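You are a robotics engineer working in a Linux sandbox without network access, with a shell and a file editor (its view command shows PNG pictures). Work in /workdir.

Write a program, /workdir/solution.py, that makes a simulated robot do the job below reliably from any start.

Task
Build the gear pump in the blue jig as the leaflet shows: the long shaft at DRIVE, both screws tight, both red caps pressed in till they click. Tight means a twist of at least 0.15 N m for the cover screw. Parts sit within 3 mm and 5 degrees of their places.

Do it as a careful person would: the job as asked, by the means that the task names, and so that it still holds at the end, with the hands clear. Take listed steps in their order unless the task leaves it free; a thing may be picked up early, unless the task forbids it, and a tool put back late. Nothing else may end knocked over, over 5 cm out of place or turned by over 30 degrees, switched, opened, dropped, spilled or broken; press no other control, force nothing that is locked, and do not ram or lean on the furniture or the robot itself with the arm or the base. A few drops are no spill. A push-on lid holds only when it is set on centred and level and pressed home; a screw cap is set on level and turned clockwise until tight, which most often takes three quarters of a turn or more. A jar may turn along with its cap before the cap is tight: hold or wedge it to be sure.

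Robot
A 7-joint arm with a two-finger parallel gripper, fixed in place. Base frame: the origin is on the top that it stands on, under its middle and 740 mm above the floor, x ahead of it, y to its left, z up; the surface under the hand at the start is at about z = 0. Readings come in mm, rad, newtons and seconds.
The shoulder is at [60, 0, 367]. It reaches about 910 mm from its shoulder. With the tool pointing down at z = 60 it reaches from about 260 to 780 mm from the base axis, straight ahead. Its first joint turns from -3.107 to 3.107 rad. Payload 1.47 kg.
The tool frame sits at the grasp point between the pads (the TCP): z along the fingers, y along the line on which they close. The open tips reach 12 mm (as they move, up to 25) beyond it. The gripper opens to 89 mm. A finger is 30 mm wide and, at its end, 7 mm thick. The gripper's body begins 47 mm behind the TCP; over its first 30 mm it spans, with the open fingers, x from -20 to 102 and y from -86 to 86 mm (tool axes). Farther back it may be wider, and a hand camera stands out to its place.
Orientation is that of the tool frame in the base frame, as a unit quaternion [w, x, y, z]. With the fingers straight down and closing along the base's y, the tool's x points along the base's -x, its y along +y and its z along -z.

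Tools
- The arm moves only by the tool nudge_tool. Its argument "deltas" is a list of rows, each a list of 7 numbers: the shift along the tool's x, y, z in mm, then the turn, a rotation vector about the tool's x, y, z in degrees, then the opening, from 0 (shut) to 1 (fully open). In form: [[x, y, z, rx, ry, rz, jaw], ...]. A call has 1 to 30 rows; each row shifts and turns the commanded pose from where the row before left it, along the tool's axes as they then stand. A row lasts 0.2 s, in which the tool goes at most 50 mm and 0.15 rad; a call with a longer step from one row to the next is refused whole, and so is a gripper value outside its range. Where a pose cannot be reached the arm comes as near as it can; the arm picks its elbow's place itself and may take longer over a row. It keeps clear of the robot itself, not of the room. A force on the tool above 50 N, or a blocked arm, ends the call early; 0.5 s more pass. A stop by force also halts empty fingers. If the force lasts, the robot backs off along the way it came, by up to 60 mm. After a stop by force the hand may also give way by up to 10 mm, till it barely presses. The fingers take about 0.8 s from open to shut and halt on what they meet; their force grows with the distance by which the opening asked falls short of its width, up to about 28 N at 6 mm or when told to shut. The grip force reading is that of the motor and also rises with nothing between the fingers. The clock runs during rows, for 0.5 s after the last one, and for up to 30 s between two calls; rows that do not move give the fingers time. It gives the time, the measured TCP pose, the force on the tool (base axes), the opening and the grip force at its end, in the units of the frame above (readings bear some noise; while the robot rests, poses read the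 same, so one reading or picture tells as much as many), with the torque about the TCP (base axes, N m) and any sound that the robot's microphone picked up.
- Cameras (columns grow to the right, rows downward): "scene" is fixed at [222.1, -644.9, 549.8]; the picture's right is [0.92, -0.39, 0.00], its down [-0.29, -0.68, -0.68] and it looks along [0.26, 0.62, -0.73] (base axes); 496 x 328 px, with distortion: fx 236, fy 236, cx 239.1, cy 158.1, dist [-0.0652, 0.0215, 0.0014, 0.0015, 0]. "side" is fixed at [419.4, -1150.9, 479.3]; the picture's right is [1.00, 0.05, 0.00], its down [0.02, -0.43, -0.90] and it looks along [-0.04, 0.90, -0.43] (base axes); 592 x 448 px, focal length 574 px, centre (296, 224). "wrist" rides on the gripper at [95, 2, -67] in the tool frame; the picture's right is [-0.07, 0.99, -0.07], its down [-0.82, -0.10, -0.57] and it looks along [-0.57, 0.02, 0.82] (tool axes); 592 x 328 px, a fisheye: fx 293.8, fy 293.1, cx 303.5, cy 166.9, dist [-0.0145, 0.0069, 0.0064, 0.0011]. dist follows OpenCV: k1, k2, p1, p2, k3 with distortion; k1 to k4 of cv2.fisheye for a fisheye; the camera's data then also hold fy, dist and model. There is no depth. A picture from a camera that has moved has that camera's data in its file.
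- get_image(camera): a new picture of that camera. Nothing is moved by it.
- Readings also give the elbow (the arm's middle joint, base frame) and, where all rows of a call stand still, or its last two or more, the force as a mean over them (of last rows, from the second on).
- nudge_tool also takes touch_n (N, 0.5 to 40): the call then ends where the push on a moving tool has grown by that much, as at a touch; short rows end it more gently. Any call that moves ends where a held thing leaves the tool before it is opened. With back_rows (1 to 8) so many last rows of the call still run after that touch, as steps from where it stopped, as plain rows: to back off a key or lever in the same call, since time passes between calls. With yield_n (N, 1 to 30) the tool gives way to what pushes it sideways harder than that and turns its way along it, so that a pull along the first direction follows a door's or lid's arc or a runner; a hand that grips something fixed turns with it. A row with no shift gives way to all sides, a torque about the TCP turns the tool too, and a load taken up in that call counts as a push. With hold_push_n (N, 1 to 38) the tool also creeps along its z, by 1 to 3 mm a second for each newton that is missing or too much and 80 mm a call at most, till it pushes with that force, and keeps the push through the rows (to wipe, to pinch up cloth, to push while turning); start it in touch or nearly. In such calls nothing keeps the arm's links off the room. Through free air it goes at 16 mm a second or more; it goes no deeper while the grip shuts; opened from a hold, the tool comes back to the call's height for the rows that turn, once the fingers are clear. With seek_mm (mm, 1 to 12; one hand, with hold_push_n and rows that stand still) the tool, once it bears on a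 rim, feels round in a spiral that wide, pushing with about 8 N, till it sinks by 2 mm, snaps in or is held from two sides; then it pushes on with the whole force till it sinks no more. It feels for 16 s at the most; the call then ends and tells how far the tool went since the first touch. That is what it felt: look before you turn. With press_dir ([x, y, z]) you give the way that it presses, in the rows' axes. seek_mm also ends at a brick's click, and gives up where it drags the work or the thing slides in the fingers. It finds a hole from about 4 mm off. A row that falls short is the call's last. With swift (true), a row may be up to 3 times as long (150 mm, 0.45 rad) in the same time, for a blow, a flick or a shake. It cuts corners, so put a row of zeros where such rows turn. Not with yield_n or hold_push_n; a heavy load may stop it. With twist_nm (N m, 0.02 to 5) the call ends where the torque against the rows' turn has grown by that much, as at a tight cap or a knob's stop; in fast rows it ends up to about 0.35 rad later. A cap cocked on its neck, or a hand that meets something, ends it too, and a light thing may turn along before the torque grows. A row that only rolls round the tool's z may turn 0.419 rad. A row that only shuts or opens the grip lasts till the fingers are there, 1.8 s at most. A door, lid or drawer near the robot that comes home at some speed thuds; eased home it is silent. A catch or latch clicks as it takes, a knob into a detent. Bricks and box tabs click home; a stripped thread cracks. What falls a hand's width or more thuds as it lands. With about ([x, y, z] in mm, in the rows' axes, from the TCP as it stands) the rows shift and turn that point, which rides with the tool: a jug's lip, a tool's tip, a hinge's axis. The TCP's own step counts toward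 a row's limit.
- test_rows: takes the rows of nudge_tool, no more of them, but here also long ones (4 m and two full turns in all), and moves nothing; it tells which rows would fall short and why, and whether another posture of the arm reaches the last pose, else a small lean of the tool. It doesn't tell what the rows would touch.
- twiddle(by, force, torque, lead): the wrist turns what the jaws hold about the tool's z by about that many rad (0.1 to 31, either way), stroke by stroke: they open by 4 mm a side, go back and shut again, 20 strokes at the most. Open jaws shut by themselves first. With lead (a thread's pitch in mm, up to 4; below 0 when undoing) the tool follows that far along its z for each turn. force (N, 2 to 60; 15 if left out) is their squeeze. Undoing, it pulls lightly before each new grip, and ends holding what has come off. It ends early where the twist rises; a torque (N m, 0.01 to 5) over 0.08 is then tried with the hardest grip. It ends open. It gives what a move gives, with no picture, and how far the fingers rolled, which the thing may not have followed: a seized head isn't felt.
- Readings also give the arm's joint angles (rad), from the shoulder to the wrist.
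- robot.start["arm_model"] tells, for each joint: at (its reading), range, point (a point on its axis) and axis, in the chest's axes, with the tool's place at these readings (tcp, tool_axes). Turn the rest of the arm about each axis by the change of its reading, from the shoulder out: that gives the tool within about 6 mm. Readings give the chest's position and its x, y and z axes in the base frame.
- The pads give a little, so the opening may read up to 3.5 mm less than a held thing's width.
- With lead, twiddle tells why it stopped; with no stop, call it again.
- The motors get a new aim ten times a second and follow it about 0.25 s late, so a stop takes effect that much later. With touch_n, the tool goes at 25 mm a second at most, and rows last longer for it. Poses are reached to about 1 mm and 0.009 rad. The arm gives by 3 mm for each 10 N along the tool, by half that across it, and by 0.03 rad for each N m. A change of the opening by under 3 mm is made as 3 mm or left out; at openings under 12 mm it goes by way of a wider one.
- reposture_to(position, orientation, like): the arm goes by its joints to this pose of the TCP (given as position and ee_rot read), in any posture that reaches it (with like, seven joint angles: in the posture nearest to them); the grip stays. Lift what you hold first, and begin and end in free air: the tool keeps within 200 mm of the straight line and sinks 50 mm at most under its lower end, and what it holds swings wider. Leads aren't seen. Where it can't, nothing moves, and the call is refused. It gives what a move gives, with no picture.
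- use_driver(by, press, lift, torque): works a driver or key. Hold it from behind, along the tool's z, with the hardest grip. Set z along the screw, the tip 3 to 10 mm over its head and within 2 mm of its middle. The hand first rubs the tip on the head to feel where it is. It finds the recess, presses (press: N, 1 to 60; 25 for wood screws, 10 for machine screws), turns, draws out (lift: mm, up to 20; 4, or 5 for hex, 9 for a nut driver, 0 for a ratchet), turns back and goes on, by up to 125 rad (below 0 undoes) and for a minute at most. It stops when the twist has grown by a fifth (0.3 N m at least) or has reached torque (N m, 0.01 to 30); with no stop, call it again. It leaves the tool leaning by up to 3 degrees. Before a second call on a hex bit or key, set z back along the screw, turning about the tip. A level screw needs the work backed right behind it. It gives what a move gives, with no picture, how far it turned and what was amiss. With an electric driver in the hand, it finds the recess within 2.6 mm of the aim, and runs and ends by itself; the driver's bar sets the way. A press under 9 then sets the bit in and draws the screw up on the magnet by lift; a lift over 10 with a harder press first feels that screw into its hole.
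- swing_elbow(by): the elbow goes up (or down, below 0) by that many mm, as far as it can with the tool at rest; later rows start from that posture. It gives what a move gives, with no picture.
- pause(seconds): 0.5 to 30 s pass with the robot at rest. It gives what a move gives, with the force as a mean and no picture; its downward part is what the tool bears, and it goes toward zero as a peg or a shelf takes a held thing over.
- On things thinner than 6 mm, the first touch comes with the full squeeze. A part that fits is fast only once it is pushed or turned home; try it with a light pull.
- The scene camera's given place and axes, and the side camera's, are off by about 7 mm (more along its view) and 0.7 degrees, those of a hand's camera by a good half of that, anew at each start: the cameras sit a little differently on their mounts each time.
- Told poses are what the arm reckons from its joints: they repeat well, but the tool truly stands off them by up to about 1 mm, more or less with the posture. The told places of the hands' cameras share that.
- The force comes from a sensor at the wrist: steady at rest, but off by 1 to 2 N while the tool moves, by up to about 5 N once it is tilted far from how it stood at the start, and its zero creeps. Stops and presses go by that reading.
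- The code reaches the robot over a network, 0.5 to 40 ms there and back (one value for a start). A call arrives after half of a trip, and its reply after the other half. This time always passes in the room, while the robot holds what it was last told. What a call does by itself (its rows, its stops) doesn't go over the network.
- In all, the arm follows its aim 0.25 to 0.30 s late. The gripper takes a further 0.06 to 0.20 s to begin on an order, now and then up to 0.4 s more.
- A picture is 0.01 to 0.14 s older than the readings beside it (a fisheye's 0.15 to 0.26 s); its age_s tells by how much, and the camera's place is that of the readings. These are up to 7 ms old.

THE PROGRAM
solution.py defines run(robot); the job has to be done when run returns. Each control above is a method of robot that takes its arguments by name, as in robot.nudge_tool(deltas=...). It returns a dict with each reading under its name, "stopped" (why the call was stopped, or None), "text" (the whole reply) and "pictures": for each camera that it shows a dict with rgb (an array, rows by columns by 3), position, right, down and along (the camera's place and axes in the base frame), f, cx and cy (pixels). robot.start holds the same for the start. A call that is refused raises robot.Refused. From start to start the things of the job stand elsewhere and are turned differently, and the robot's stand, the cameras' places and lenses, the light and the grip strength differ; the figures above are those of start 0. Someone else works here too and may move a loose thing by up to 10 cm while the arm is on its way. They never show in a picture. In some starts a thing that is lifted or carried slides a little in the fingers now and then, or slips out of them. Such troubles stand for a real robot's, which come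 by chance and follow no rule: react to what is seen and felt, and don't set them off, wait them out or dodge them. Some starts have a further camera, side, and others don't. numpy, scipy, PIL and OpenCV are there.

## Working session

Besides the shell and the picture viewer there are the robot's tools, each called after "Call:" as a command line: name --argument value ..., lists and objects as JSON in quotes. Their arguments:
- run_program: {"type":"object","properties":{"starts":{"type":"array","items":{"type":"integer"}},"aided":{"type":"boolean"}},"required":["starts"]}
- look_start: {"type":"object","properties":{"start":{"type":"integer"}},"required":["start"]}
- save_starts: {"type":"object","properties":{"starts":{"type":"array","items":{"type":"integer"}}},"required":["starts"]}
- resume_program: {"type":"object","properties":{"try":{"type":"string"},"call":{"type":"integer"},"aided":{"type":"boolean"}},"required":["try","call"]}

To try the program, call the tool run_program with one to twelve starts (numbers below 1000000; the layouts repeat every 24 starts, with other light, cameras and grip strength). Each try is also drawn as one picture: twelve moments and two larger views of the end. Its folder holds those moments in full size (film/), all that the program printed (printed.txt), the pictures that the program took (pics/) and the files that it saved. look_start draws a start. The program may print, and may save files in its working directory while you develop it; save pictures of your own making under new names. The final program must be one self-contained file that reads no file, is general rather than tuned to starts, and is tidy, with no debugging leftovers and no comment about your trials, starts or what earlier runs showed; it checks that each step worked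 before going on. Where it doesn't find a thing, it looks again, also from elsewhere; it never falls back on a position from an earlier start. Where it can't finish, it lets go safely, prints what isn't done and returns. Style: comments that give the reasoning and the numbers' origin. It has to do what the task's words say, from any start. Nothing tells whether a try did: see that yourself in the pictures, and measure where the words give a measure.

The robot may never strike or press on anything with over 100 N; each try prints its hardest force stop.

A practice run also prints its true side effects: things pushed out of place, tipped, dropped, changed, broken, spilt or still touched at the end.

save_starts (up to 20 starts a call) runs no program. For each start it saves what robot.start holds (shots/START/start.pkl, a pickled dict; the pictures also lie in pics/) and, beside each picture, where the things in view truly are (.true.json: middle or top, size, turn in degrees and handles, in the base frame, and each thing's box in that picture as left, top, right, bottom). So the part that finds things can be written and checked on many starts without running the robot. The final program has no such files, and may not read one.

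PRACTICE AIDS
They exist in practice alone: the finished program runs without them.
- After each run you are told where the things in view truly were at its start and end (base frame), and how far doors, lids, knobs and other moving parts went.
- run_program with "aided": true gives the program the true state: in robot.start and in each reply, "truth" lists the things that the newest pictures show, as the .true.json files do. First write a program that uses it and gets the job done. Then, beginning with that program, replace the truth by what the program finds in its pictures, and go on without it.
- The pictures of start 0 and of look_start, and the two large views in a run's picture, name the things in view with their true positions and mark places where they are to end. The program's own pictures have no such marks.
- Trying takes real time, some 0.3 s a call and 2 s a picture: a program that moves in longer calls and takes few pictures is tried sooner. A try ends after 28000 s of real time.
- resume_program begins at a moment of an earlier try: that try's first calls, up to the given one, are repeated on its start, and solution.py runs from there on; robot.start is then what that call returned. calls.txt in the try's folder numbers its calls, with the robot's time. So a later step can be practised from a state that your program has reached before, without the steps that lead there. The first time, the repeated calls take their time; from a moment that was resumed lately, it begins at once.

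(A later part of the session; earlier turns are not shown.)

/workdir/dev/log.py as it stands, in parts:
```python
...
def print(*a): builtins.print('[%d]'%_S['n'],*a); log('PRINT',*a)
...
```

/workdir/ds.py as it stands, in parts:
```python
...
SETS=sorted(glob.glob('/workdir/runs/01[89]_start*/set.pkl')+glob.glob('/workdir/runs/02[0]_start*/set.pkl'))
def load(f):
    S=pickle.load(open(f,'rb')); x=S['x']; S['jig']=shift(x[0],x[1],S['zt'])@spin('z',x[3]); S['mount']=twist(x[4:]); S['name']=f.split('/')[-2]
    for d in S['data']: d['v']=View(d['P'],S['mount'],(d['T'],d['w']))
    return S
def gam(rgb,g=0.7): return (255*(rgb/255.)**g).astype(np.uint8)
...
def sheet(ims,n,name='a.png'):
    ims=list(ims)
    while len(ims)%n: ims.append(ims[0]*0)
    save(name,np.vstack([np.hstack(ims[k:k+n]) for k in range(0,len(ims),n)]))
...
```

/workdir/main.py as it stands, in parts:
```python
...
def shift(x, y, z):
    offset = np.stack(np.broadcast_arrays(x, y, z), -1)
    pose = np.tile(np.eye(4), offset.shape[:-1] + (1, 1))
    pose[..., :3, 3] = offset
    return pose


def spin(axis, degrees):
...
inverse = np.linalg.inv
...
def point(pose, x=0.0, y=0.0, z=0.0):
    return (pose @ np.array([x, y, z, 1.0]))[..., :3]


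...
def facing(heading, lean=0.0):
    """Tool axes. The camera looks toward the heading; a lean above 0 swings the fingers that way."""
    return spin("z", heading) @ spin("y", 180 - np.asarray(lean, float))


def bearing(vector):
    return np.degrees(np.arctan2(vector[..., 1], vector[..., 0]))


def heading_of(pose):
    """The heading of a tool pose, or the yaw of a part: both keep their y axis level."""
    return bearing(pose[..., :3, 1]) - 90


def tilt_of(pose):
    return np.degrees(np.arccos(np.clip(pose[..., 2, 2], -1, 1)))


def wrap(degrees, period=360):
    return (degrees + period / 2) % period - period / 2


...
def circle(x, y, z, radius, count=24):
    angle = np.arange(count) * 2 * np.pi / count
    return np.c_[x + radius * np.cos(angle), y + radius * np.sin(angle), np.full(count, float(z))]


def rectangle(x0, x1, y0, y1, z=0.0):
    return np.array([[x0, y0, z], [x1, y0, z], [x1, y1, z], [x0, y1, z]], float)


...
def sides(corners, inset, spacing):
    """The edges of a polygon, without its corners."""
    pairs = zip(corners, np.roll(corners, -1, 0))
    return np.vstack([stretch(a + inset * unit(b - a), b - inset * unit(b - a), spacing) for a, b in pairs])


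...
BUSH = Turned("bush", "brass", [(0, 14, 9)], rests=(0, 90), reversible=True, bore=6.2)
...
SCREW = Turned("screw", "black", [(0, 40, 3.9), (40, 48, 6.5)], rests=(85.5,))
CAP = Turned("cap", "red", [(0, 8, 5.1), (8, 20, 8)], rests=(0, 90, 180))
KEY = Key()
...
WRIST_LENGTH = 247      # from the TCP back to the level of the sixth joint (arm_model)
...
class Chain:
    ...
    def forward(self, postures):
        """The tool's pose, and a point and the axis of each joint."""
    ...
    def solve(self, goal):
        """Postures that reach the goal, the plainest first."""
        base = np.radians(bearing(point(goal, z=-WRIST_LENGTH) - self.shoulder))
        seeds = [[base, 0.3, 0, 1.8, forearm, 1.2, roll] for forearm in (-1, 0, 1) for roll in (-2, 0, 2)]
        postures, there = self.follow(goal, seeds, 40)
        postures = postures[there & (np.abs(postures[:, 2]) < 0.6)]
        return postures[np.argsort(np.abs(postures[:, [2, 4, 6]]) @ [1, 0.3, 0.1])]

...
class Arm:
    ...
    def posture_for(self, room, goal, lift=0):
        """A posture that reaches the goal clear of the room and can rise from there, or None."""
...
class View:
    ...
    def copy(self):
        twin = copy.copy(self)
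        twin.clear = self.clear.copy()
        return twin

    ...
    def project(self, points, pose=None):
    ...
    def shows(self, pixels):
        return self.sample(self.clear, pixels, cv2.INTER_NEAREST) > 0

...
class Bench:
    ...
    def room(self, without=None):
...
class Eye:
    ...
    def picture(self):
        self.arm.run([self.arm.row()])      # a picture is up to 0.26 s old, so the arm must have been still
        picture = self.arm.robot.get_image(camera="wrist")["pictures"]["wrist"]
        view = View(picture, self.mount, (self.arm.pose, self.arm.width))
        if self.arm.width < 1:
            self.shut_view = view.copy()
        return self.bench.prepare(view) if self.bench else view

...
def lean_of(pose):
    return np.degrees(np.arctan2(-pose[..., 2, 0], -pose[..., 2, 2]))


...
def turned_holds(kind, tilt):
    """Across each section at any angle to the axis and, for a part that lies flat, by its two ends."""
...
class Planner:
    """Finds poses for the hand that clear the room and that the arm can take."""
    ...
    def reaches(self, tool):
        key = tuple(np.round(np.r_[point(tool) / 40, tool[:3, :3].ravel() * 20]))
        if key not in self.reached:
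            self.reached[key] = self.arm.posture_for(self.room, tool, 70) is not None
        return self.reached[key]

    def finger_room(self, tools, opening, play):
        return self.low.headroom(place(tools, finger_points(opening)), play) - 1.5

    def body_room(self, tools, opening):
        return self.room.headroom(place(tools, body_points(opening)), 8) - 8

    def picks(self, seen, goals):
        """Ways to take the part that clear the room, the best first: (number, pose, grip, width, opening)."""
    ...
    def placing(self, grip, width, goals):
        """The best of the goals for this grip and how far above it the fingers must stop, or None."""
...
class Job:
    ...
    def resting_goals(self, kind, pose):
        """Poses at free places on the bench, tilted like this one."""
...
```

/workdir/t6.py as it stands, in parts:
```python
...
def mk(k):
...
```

View /workdir/v/a.png

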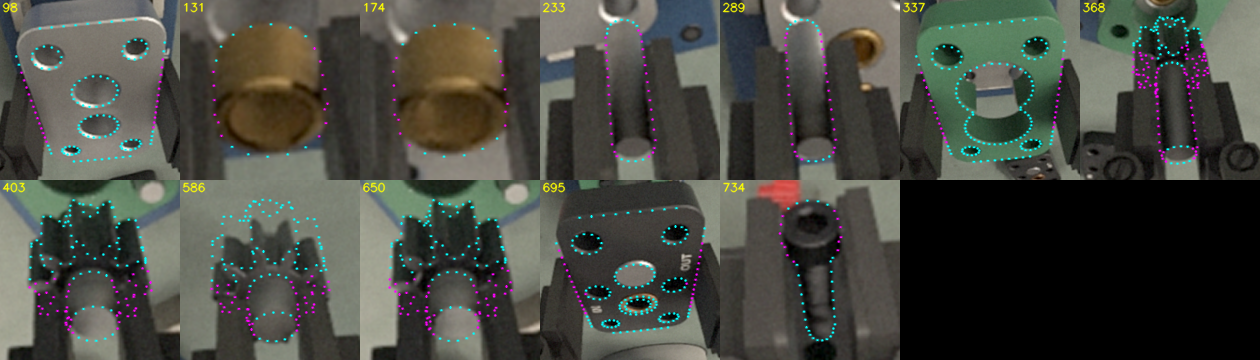

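```bash
cd /workdir && cat > t13.py <<'E'
from t6 import *
def dbg(k,kind,near):
    S,job,B=mk(k); jy=heading_of(B.jig)
    part=min([p for p in B.parts if p.kind is kind and p.seen],key=lambda p:np.linalg.norm(point(inverse(B.jig)@p.seen.pose)[:2]-near))
    P=Planner(job.arm,B.room(part)); goals=job.resting_goals(kind,part.seen.pose)
    print(S['name'],'shoulder',point(inverse(B.jig),*job.arm.chain.shoulder),'base',point(part.seen.pose),'axis',(inverse(B.jig)@part.seen.pose)[:3,2],len(goals.poses))
    print([(p.kind.name,point(inverse(B.jig),*p.seen.middle).round()) for p in B.parts if p.seen and np.linalg.norm(p.seen.middle-part.seen.middle)<110])
    L=list(P.picks(part.seen,goals)); print(len(L))
    seen=set()
    for n,pose,g,w,o in L:
        t=pose@g; key=(round(wrap(heading_of(t)-jy)/30),round(lean_of(t)/14),w)
        if key in seen: continue
        seen.add(key); 
        if len(seen)<14: print('  h%.0f l%.0f w%.0f'%(wrap(heading_of(t)-jy),lean_of(t),w),len(job.arm.chain.solve(t)),job.arm.posture_for(P.room,t) is not None,P.reaches(t),bool(P.placing(g,w,goals)))
dbg(1,SCREW,(249,39)); dbg(1,SCREW,(379,-79)); dbg(8,SCREW,(214,26)); dbg(4,BUSH,(-259,28))
E
python3 t13.py
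```

```text
018_start4 shoulder [-443.94    4.9   363.87] base [ 545.96 -495.18   -2.98] axis [ 0.63 -0.77  0.08] 72
[('cap', array([219., 119.,  -2.])), ('dowel', array([204., -21.,  15.])), ('screw', array([264.,  21.,  -4.])), ('hex key', array([310.,  75.,  52.]))]
0
018_start4 shoulder [-443.94    4.9   363.87] base [ 544.17 -671.58   -2.98] axis [-0.58  0.81  0.08] 72
[('screw', array([366., -60.,  -4.]))]
0
020_start16 shoulder [-413.92   33.61  362.57] base [ 542.44 -402.95   -1.48] axis [ 0.92 -0.39  0.08] 72
[('dowel', array([159., -23.,  15.])), ('dowel', array([203., -23.,  15.])), ('screw', array([237.,  17.,  -4.])), ('hex key', array([310.,  75.,  52.]))]
0
019_start2 shoulder [-411.49   67.1   364.87] base [ 146.69 -131.44   -7.97] axis [0. 0. 1.] 72
[('bush', array([-259.,   28.,   -3.]))]
0
```

```bash
cd /workdir && cat > t13.py <<'E'
from t6 import *
def dbg(k,kind,near):
    S,job,B=mk(k); jy=heading_of(B.jig)
    part=min([p for p in B.parts if p.kind is kind and p.seen],key=lambda p:np.linalg.norm(point(inverse(B.jig)@p.seen.pose)[:2]-near))
    for p in B.parts:
        if kind is SCREW and p.kind not in(SCREW,CAP,KEY): p.seen=None
    P=Planner(job.arm,B.room(part)); pose=part.seen.pose; tilt=tilt_of(pose)
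    print(S['name'],point(inverse(B.jig),*part.seen.middle).round(),'dist %.0f'%np.linalg.norm((part.seen.middle-job.arm.chain.shoulder)[:2]),'axis %.0f'%bearing((inverse(B.jig)@part.seen.pose)[:3,2]))
    for hold in turned_holds(kind,tilt):
        rolls=bearing(-pose[2,:3])+np.array([0,180]) if tilt>20 else np.arange(0,360,90)
        for roll in rolls:
            t=pose@spin('z',roll)@hold.grips; w=hold.width; o=max(w+3.2,12.5); l=lean_of(t)
            ok=(l>-86)&(l<29)&(np.abs(t[:,2,1])<.02); t=t[ok]; l=l[ok]
            if not len(t): continue
            r=np.linalg.norm(point(t,z=-WRIST_LENGTH)-job.arm.chain.shoulder,axis=1); f=np.minimum(P.finger_room(t,o,1.6),P.finger_room(t,w,1.6))>=0; b=P.body_room(t,o)
            print('  w%.0f n%d finger %d leans %s reach min %.0f; body ok %d (best %.0f); min reach with all %.0f'%(w,len(t),f.sum(),(l[f].min().round(),l[f].max().round()) if f.any() else '',r[f].min(initial=999),(f&(b>=0)).sum(),b[f].max(initial=-99),r[f&(b>=0)].min(initial=999)))
dbg(1,SCREW,(249,39)); dbg(1,SCREW,(379,-79)); dbg(8,SCREW,(214,26)); dbg(2,SCREW,(228,111)); dbg(3,SCREW,(322,21));dbg(7,SCREW,(335,-54)); dbg(4,BUSH,(-259,28))
E
python3 t13.py | sed 's/np.float64//g'; python3 - <<'E'
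import json,glob,numpy as np
for s in sorted(glob.glob('/workdir/shots/*'),key=lambda s:int(s.split('/')[-1])):
    T={}
    for f in glob.glob(s+'/pics/*.true.json'):
        d=json.load(open(f))
        for t in (d if isinstance(d,list) else d.get('things',d)): T[(t['name'],tuple(t['centre']))]=t
    print(s.split('/')[-1],len(T),[(t['name'].split()[-1],t['tilt'],round(np.hypot(t['centre'][0]-60,t['centre'][1]))) for t in T.values() if 'key' not in t['name'] and 'leaf' not in t['name'] and not 215<np.hypot(t['centre'][0]-60,t['centre'][1])<715],end=' | ')
E
```

```text
018_start4 [264.  21.  -4.] dist 708 axis -51
  w8 n2378 finger 73 leans ((-16.0), (5.0)) reach min 696; body ok 0 (best -64); min reach with all 999
  w8 n1633 finger 73 leans ((-5.0), (16.0)) reach min 696; body ok 0 (best -64); min reach with all 999
  w13 n1630 finger 0 leans  reach min 999; body ok 0 (best -99); min reach with all 999
  w13 n787 finger 0 leans  reach min 999; body ok 0 (best -99); min reach with all 999
  w48 n1584 finger 0 leans  reach min 999; body ok 0 (best -99); min reach with all 999
018_start4 [366. -60.  -4.] dist 812 axis 126
  w8 n2378 finger 73 leans ((-16.0), (5.0)) reach min 778; body ok 73 (best 33); min reach with all 778
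  w8 n1633 finger 73 leans ((-5.0), (16.0)) reach min 778; body ok 69 (best 33); min reach with all 782
  w13 n1630 finger 129 leans ((-86.0), (26.0)) reach min 728; body ok 124 (best 34); min reach with all 751
  w13 n787 finger 124 leans ((-26.0), (23.0)) reach min 751; body ok 61 (best 33); min reach with all 804
  w48 n1584 finger 64 leans ((-28.0), (28.0)) reach min 739; body ok 64 (best 30); min reach with all 739
020_start16 [237.  17.  -4.] dist 651 axis -23
  w8 n2378 finger 31 leans ((-8.0), (6.0)) reach min 628; body ok 0 (best -12); min reach with all 999
  w8 n1633 finger 31 leans ((-6.0), (8.0)) reach min 628; body ok 0 (best -12); min reach with all 999
  w13 n1630 finger 0 leans  reach min 999; body ok 0 (best -99); min reach with all 999
  w13 n787 finger 0 leans  reach min 999; body ok 0 (best -99); min reach with all 999
  w48 n1584 finger 0 leans  reach min 999; body ok 0 (best -99); min reach with all 999
019_start1 [253. 115.  -4.] dist 672 axis 9
  w8 n2378 finger 73 leans ((-15.0), (6.0)) reach min 647; body ok 0 (best -13); min reach with all 999
  w8 n1633 finger 73 leans ((-6.0), (15.0)) reach min 647; body ok 0 (best -13); min reach with all 999
  w13 n1630 finger 146 leans ((-85.0), (27.0)) reach min 592; body ok 0 (best -84); min reach with all 999
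  w13 n787 finger 124 leans ((-27.0), (22.0)) reach min 592; body ok 0 (best -84); min reach with all 999
  w48 n1584 finger 48 leans ((-28.0), (28.0)) reach min 680; body ok 0 (best -14); min reach with all 999
019_start18 [336.   2.  -4.] dist 726 axis -56
  w8 n2378 finger 4 leans ((-9.0), (-2.0)) reach min 723; body ok 0 (best -51); min reach with all 999
  w8 n1633 finger 4 leans ((2.0), (9.0)) reach min 723; body ok 0 (best -51); min reach with all 999
  w13 n1630 finger 73 leans ((-86.0), (26.0)) reach min 696; body ok 6 (best 21); min reach with all 799
  w13 n787 finger 52 leans ((-26.0), (23.0)) reach min 696; body ok 42 (best 15); min reach with all 719
  w48 n1584 finger 64 leans ((-28.0), (28.0)) reach min 641; body ok 0 (best -63); min reach with all 999
019_start9 [332. -31.  -4.] dist 803 axis 99
  w8 n2378 finger 5 leans ((-9.0), (-2.0)) reach min 807; body ok 5 (best 9); min reach with all 807
  w8 n1633 finger 5 leans ((2.0), (9.0)) reach min 807; body ok 0 (best -33); min reach with all 999
  w13 n1630 finger 0 leans  reach min 999; body ok 0 (best -99); min reach with all 999
  w13 n787 finger 0 leans  reach min 999; body ok 0 (best -99); min reach with all 999
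  w48 n1584 finger 4 leans ((0.0), (0.0)) reach min 819; body ok 4 (best 10); min reach with all 819
019_start2 [-259.   28.   -3.] dist 157 axis 3
  w18 n2206 finger 0 leans  reach min 999; body ok 0 (best -99); min reach with all 999
  w18 n2206 finger 0 leans  reach min 999; body ok 0 (best -99); min reach with all 999
  w18 n2206 finger 0 leans  reach min 999; body ok 0 (best -99); min reach with all 999
  w18 n2206 finger 0 leans  reach min 999; body ok 0 (best -99); min reach with all 999
0 15 [('screw', 85, 750)] | 1 15 [('screw', 85, 774)] | 2 13 [('bush', 0, 158)] | 4 14 [('screw', 85, 813)] | 5 13 [('housing', 0, 214)] | 6 15 [('screw', 85, 750)] | 7 14 [('gear', 0, 815), ('screw', 85, 731), ('screw', 85, 800)] | 8 14 [('screw', 85, 745)] | 9 14 [('gear', 125, 795), ('screw', 85, 803)] | 10 15 [('screw', 85, 734), ('screw', 85, 788)] | 11 15 [('gear', 0, 737), ('screw', 85, 794)] | 12 14 [('cover', 0, 184), ('screw', 85, 787)] | 13 15 [('screw', 85, 726)] | 14 14 [('gear', 0, 745), ('screw', 85, 822)] | 15 15 [('screw', 85, 718), ('screw', 85, 810)] | 16 14 [('plate', 0, 178), ('screw', 85, 764)] | 17 14 [('gear', 0, 793), ('bush', 0, 197), ('screw', 85, 725)] | 18 15 [('bush', 0, 171), ('screw', 85, 725)] | 19 13 [] | 20 13 [] | 22 14 [('cover', 0, 200)] | 23 15 [('screw', 85, 731), ('screw', 85, 742)] | 24 15 [('screw', 85, 750)] | 25 15 [('screw', 85, 774)] | 26 13 [('bush', 0, 158)] | 27 15 [('plate', 0, 729), ('cover', 0, 780), ('screw', 85, 209)] | 28 14 [('screw', 85, 813)] | 29 13 [('housing', 0, 214)] | 30 15 [('screw', 85, 750)] | 31 13 [('gear', 0, 815), ('screw', 85, 731), ('screw', 85, 800)] | 48 15 [('screw', 85, 750)] | 51 14 [('plate', 0, 729), ('cover', 0, 780), ('screw', 85, 209)] | 1000 15 [('plate', 0, 178), ('screw', 85, 764)] | 1001 14 [('gear',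 0, 793), ('bush', 0, 197), ('screw', 85, 725)] | 
```

```bash
cd /workdir && cat > t14.py <<'E'
from t6 import *
S,job,B=mk(4); c=job.arm.chain
for x in (280,260,240,220,200,180):
    for l in (0,20):
        q=c.solve(shift(x,0,60)@facing(180,l)); print(x,l,q[:1], c.forward(q[:1])[1][0][[3,5]].round().tolist() if len(q) else '')
ims=[]
tg=np.array([146.7,-131.4,0])
for k in (4,10,8):
    S=load(SETS[k]); V=sorted([d['v'] for d in S['data'] if d['v'].shows(d['v'].project(tg[None]))[0]],key=lambda v:np.linalg.norm(v.eye-tg))
    for v in V[:2 if k==4 else 1]:
        im=gam(v.picture['rgb']).copy()
        for z in (S['jig'][2,3]-10,105):
            for p in v.project(sides(rectangle(-140,140,-135,220,z),0,8)[:,:3]): cv2.circle(im,tuple(p.round().astype(int).tolist()),1,(0,255,255),-1)
        ims.append(im)
sheet(ims,2)
E
python3 t14.py; python3 - <<'E'
import cv2,numpy as np,glob
fs=[f for n in (2,26,12,16,18,22,5) for f in glob.glob('/workdir/shots/%d/pics/000_side.png'%n)][:2]; print(fs)
a=[cv2.resize(cv2.imread(f)[60:330,0:270],None,fx=2,fy=2,interpolation=cv2.INTER_CUBIC) for f in fs]+[cv2.resize(cv2.imread('/workdir/shots/16/pics/000_scene.png')[0:180,40:220],None,fx=3,fy=3,interpolation=cv2.INTER_CUBIC)]
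cv2.imwrite('/workdir/v/b.png',np.hstack(a))
E
```

```text
280 0 [[ 0.01  0.11 -0.11  3.08 -0.29 -0.05  0.19]] [[144.0, -5.0, 652.0], [205.0, -15.0, 307.0]]
280 20 [[-0.    0.18 -0.    2.81  0.    0.5  -0.  ]] [[166.0, -0.0, 645.0], [293.0, -0.0, 318.0]]
260 0 [[ 0.35  0.14  0.03  3.    1.38 -0.   -1.  ]] [[148.0, 34.0, 649.0], [219.0, 64.0, 307.0]]
260 20 [[-0.    0.15 -0.    2.87  0.    0.47 -0.  ]] [[155.0, -0.0, 649.0], [273.0, -0.0, 318.0]]
240 0 [[ 0.43  0.14  0.    3.    1.68  0.   -1.25]] [[145.0, 39.0, 649.0], [216.0, 72.0, 307.0]]
240 20 [[-0.    0.11 -0.    2.94  0.    0.44 -0.  ]] [[145.0, -0.0, 652.0], [253.0, -0.0, 318.0]]
220 0 [[ 0.45  0.14  0.    3.    1.95  0.   -1.49]] [[144.0, 41.0, 649.0], [214.0, 75.0, 307.0]]
220 20 [[-0.    0.08 -0.    3.01  0.    0.41 -0.  ]] [[135.0, -0.0, 655.0], [233.0, -0.0, 318.0]]
200 0 [] 
200 20 [[-0.    0.04 -0.    3.07  0.    0.38 -0.  ]] [[124.0, -0.0, 658.0], [213.0, -0.0, 318.0]]
180 0 [] 
180 20 [] 
['/workdir/shots/2/pics/000_side.png', '/workdir/shots/26/pics/000_side.png']
```

View /workdir/v/a.png

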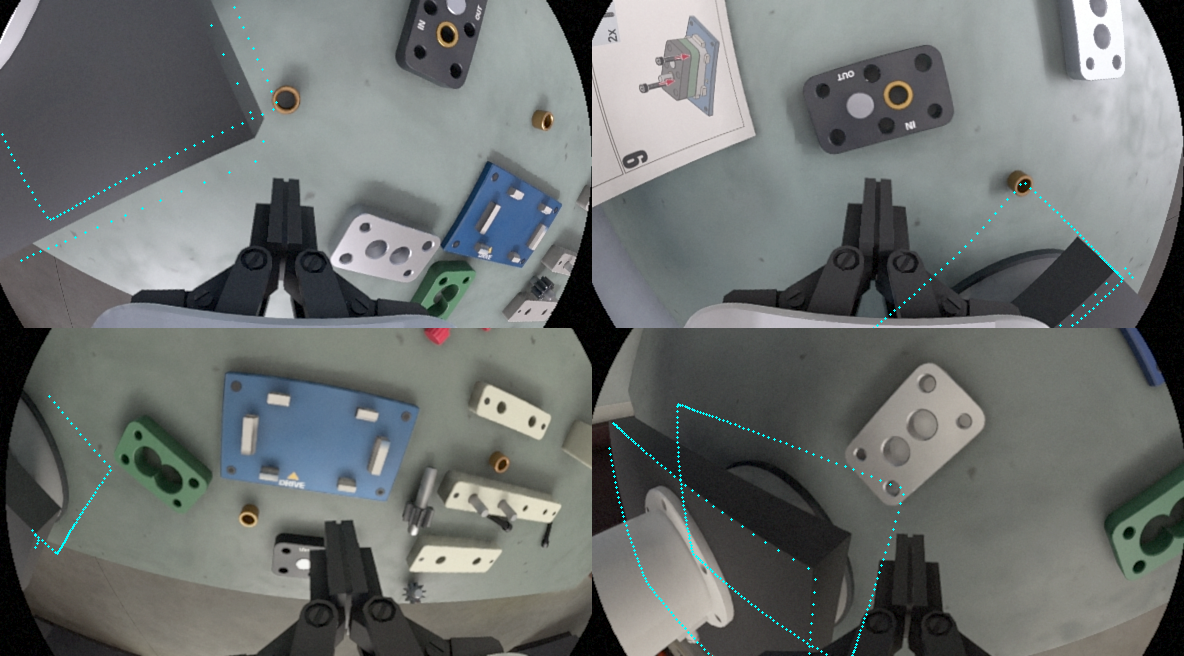

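View /workdir/v/b.png

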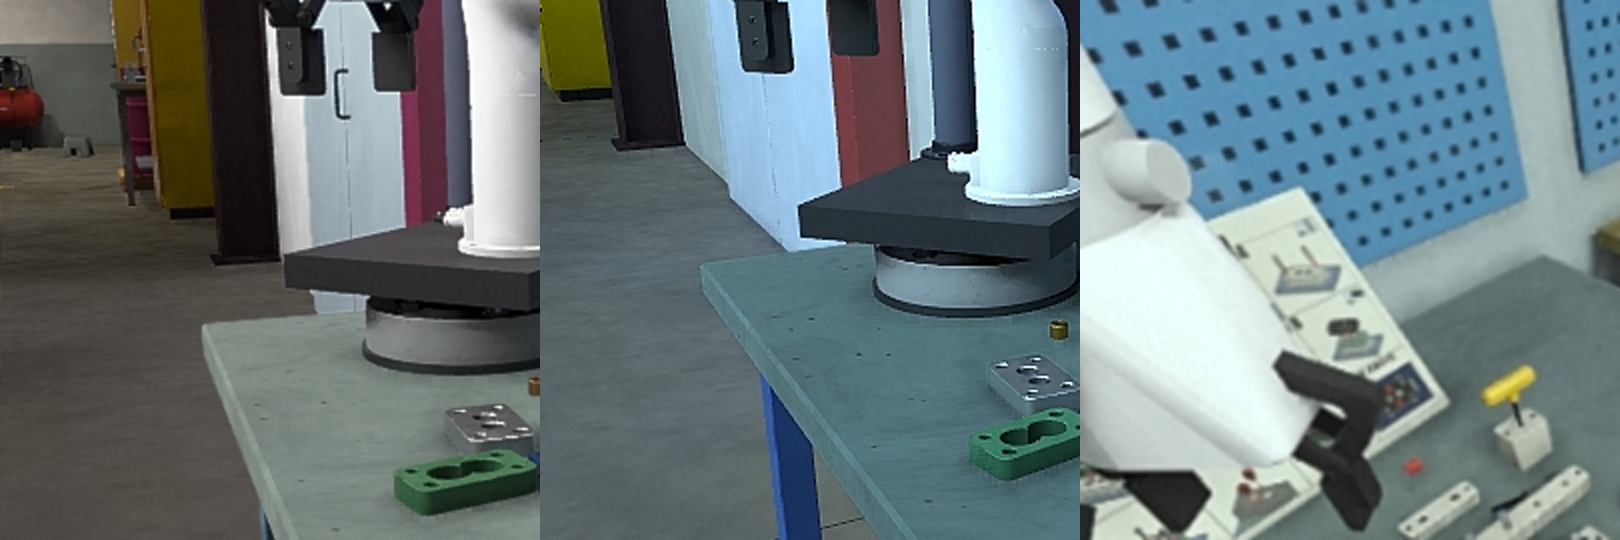

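```bash
cd /workdir && cat > t14.py <<'E'
from t6 import *
tg=np.array([146.7,-131.4,0]); VV=[]
for k in (4,10,8):
    S=load(SETS[k]); V=sorted([d['v'] for d in S['data'] if d['v'].shows(d['v'].project(tg[None]))[0]],key=lambda v:np.linalg.norm(v.eye-tg)); VV+=V[:2 if k==4 else 1]; print(S['jig'][2,3]-10)
def bp(v,px,z): return least_squares(lambda p:v.project(np.r_[p,z])-px,[100.,-100]).x
for z in (100,):
    print(z,[bp(VV[0],p,z) for p in ((254,137),(0,256),(178,0))],[bp(VV[3],p,z) for p in ((225,228),(17,94))])
print(bp(VV[0],(264,118),70),bp(VV[3],(258,206),70),bp(VV[1],(487,237),70))
print([np.linalg.norm(bp(VV[3],p,-6)) for p in ((176,141),(226,182),(265,260))])
E
python3 t14.py
```

```text
-7.973284539012258
-5.972898011022778
-5.372367032971855
100 [array([ 137.34, -129.9 ]), array([ -12.04, -127.86]), array([133.68, -85.75])] [array([ 143.62, -131.61]), array([135.89, 192.13])]
[ 138.06 -129.47] [ 138.48 -131.36] [ 137.56 -130.63]
[np.float64(106.91623132829727), np.float64(109.47329281608528), np.float64(120.53064576587991)]
```

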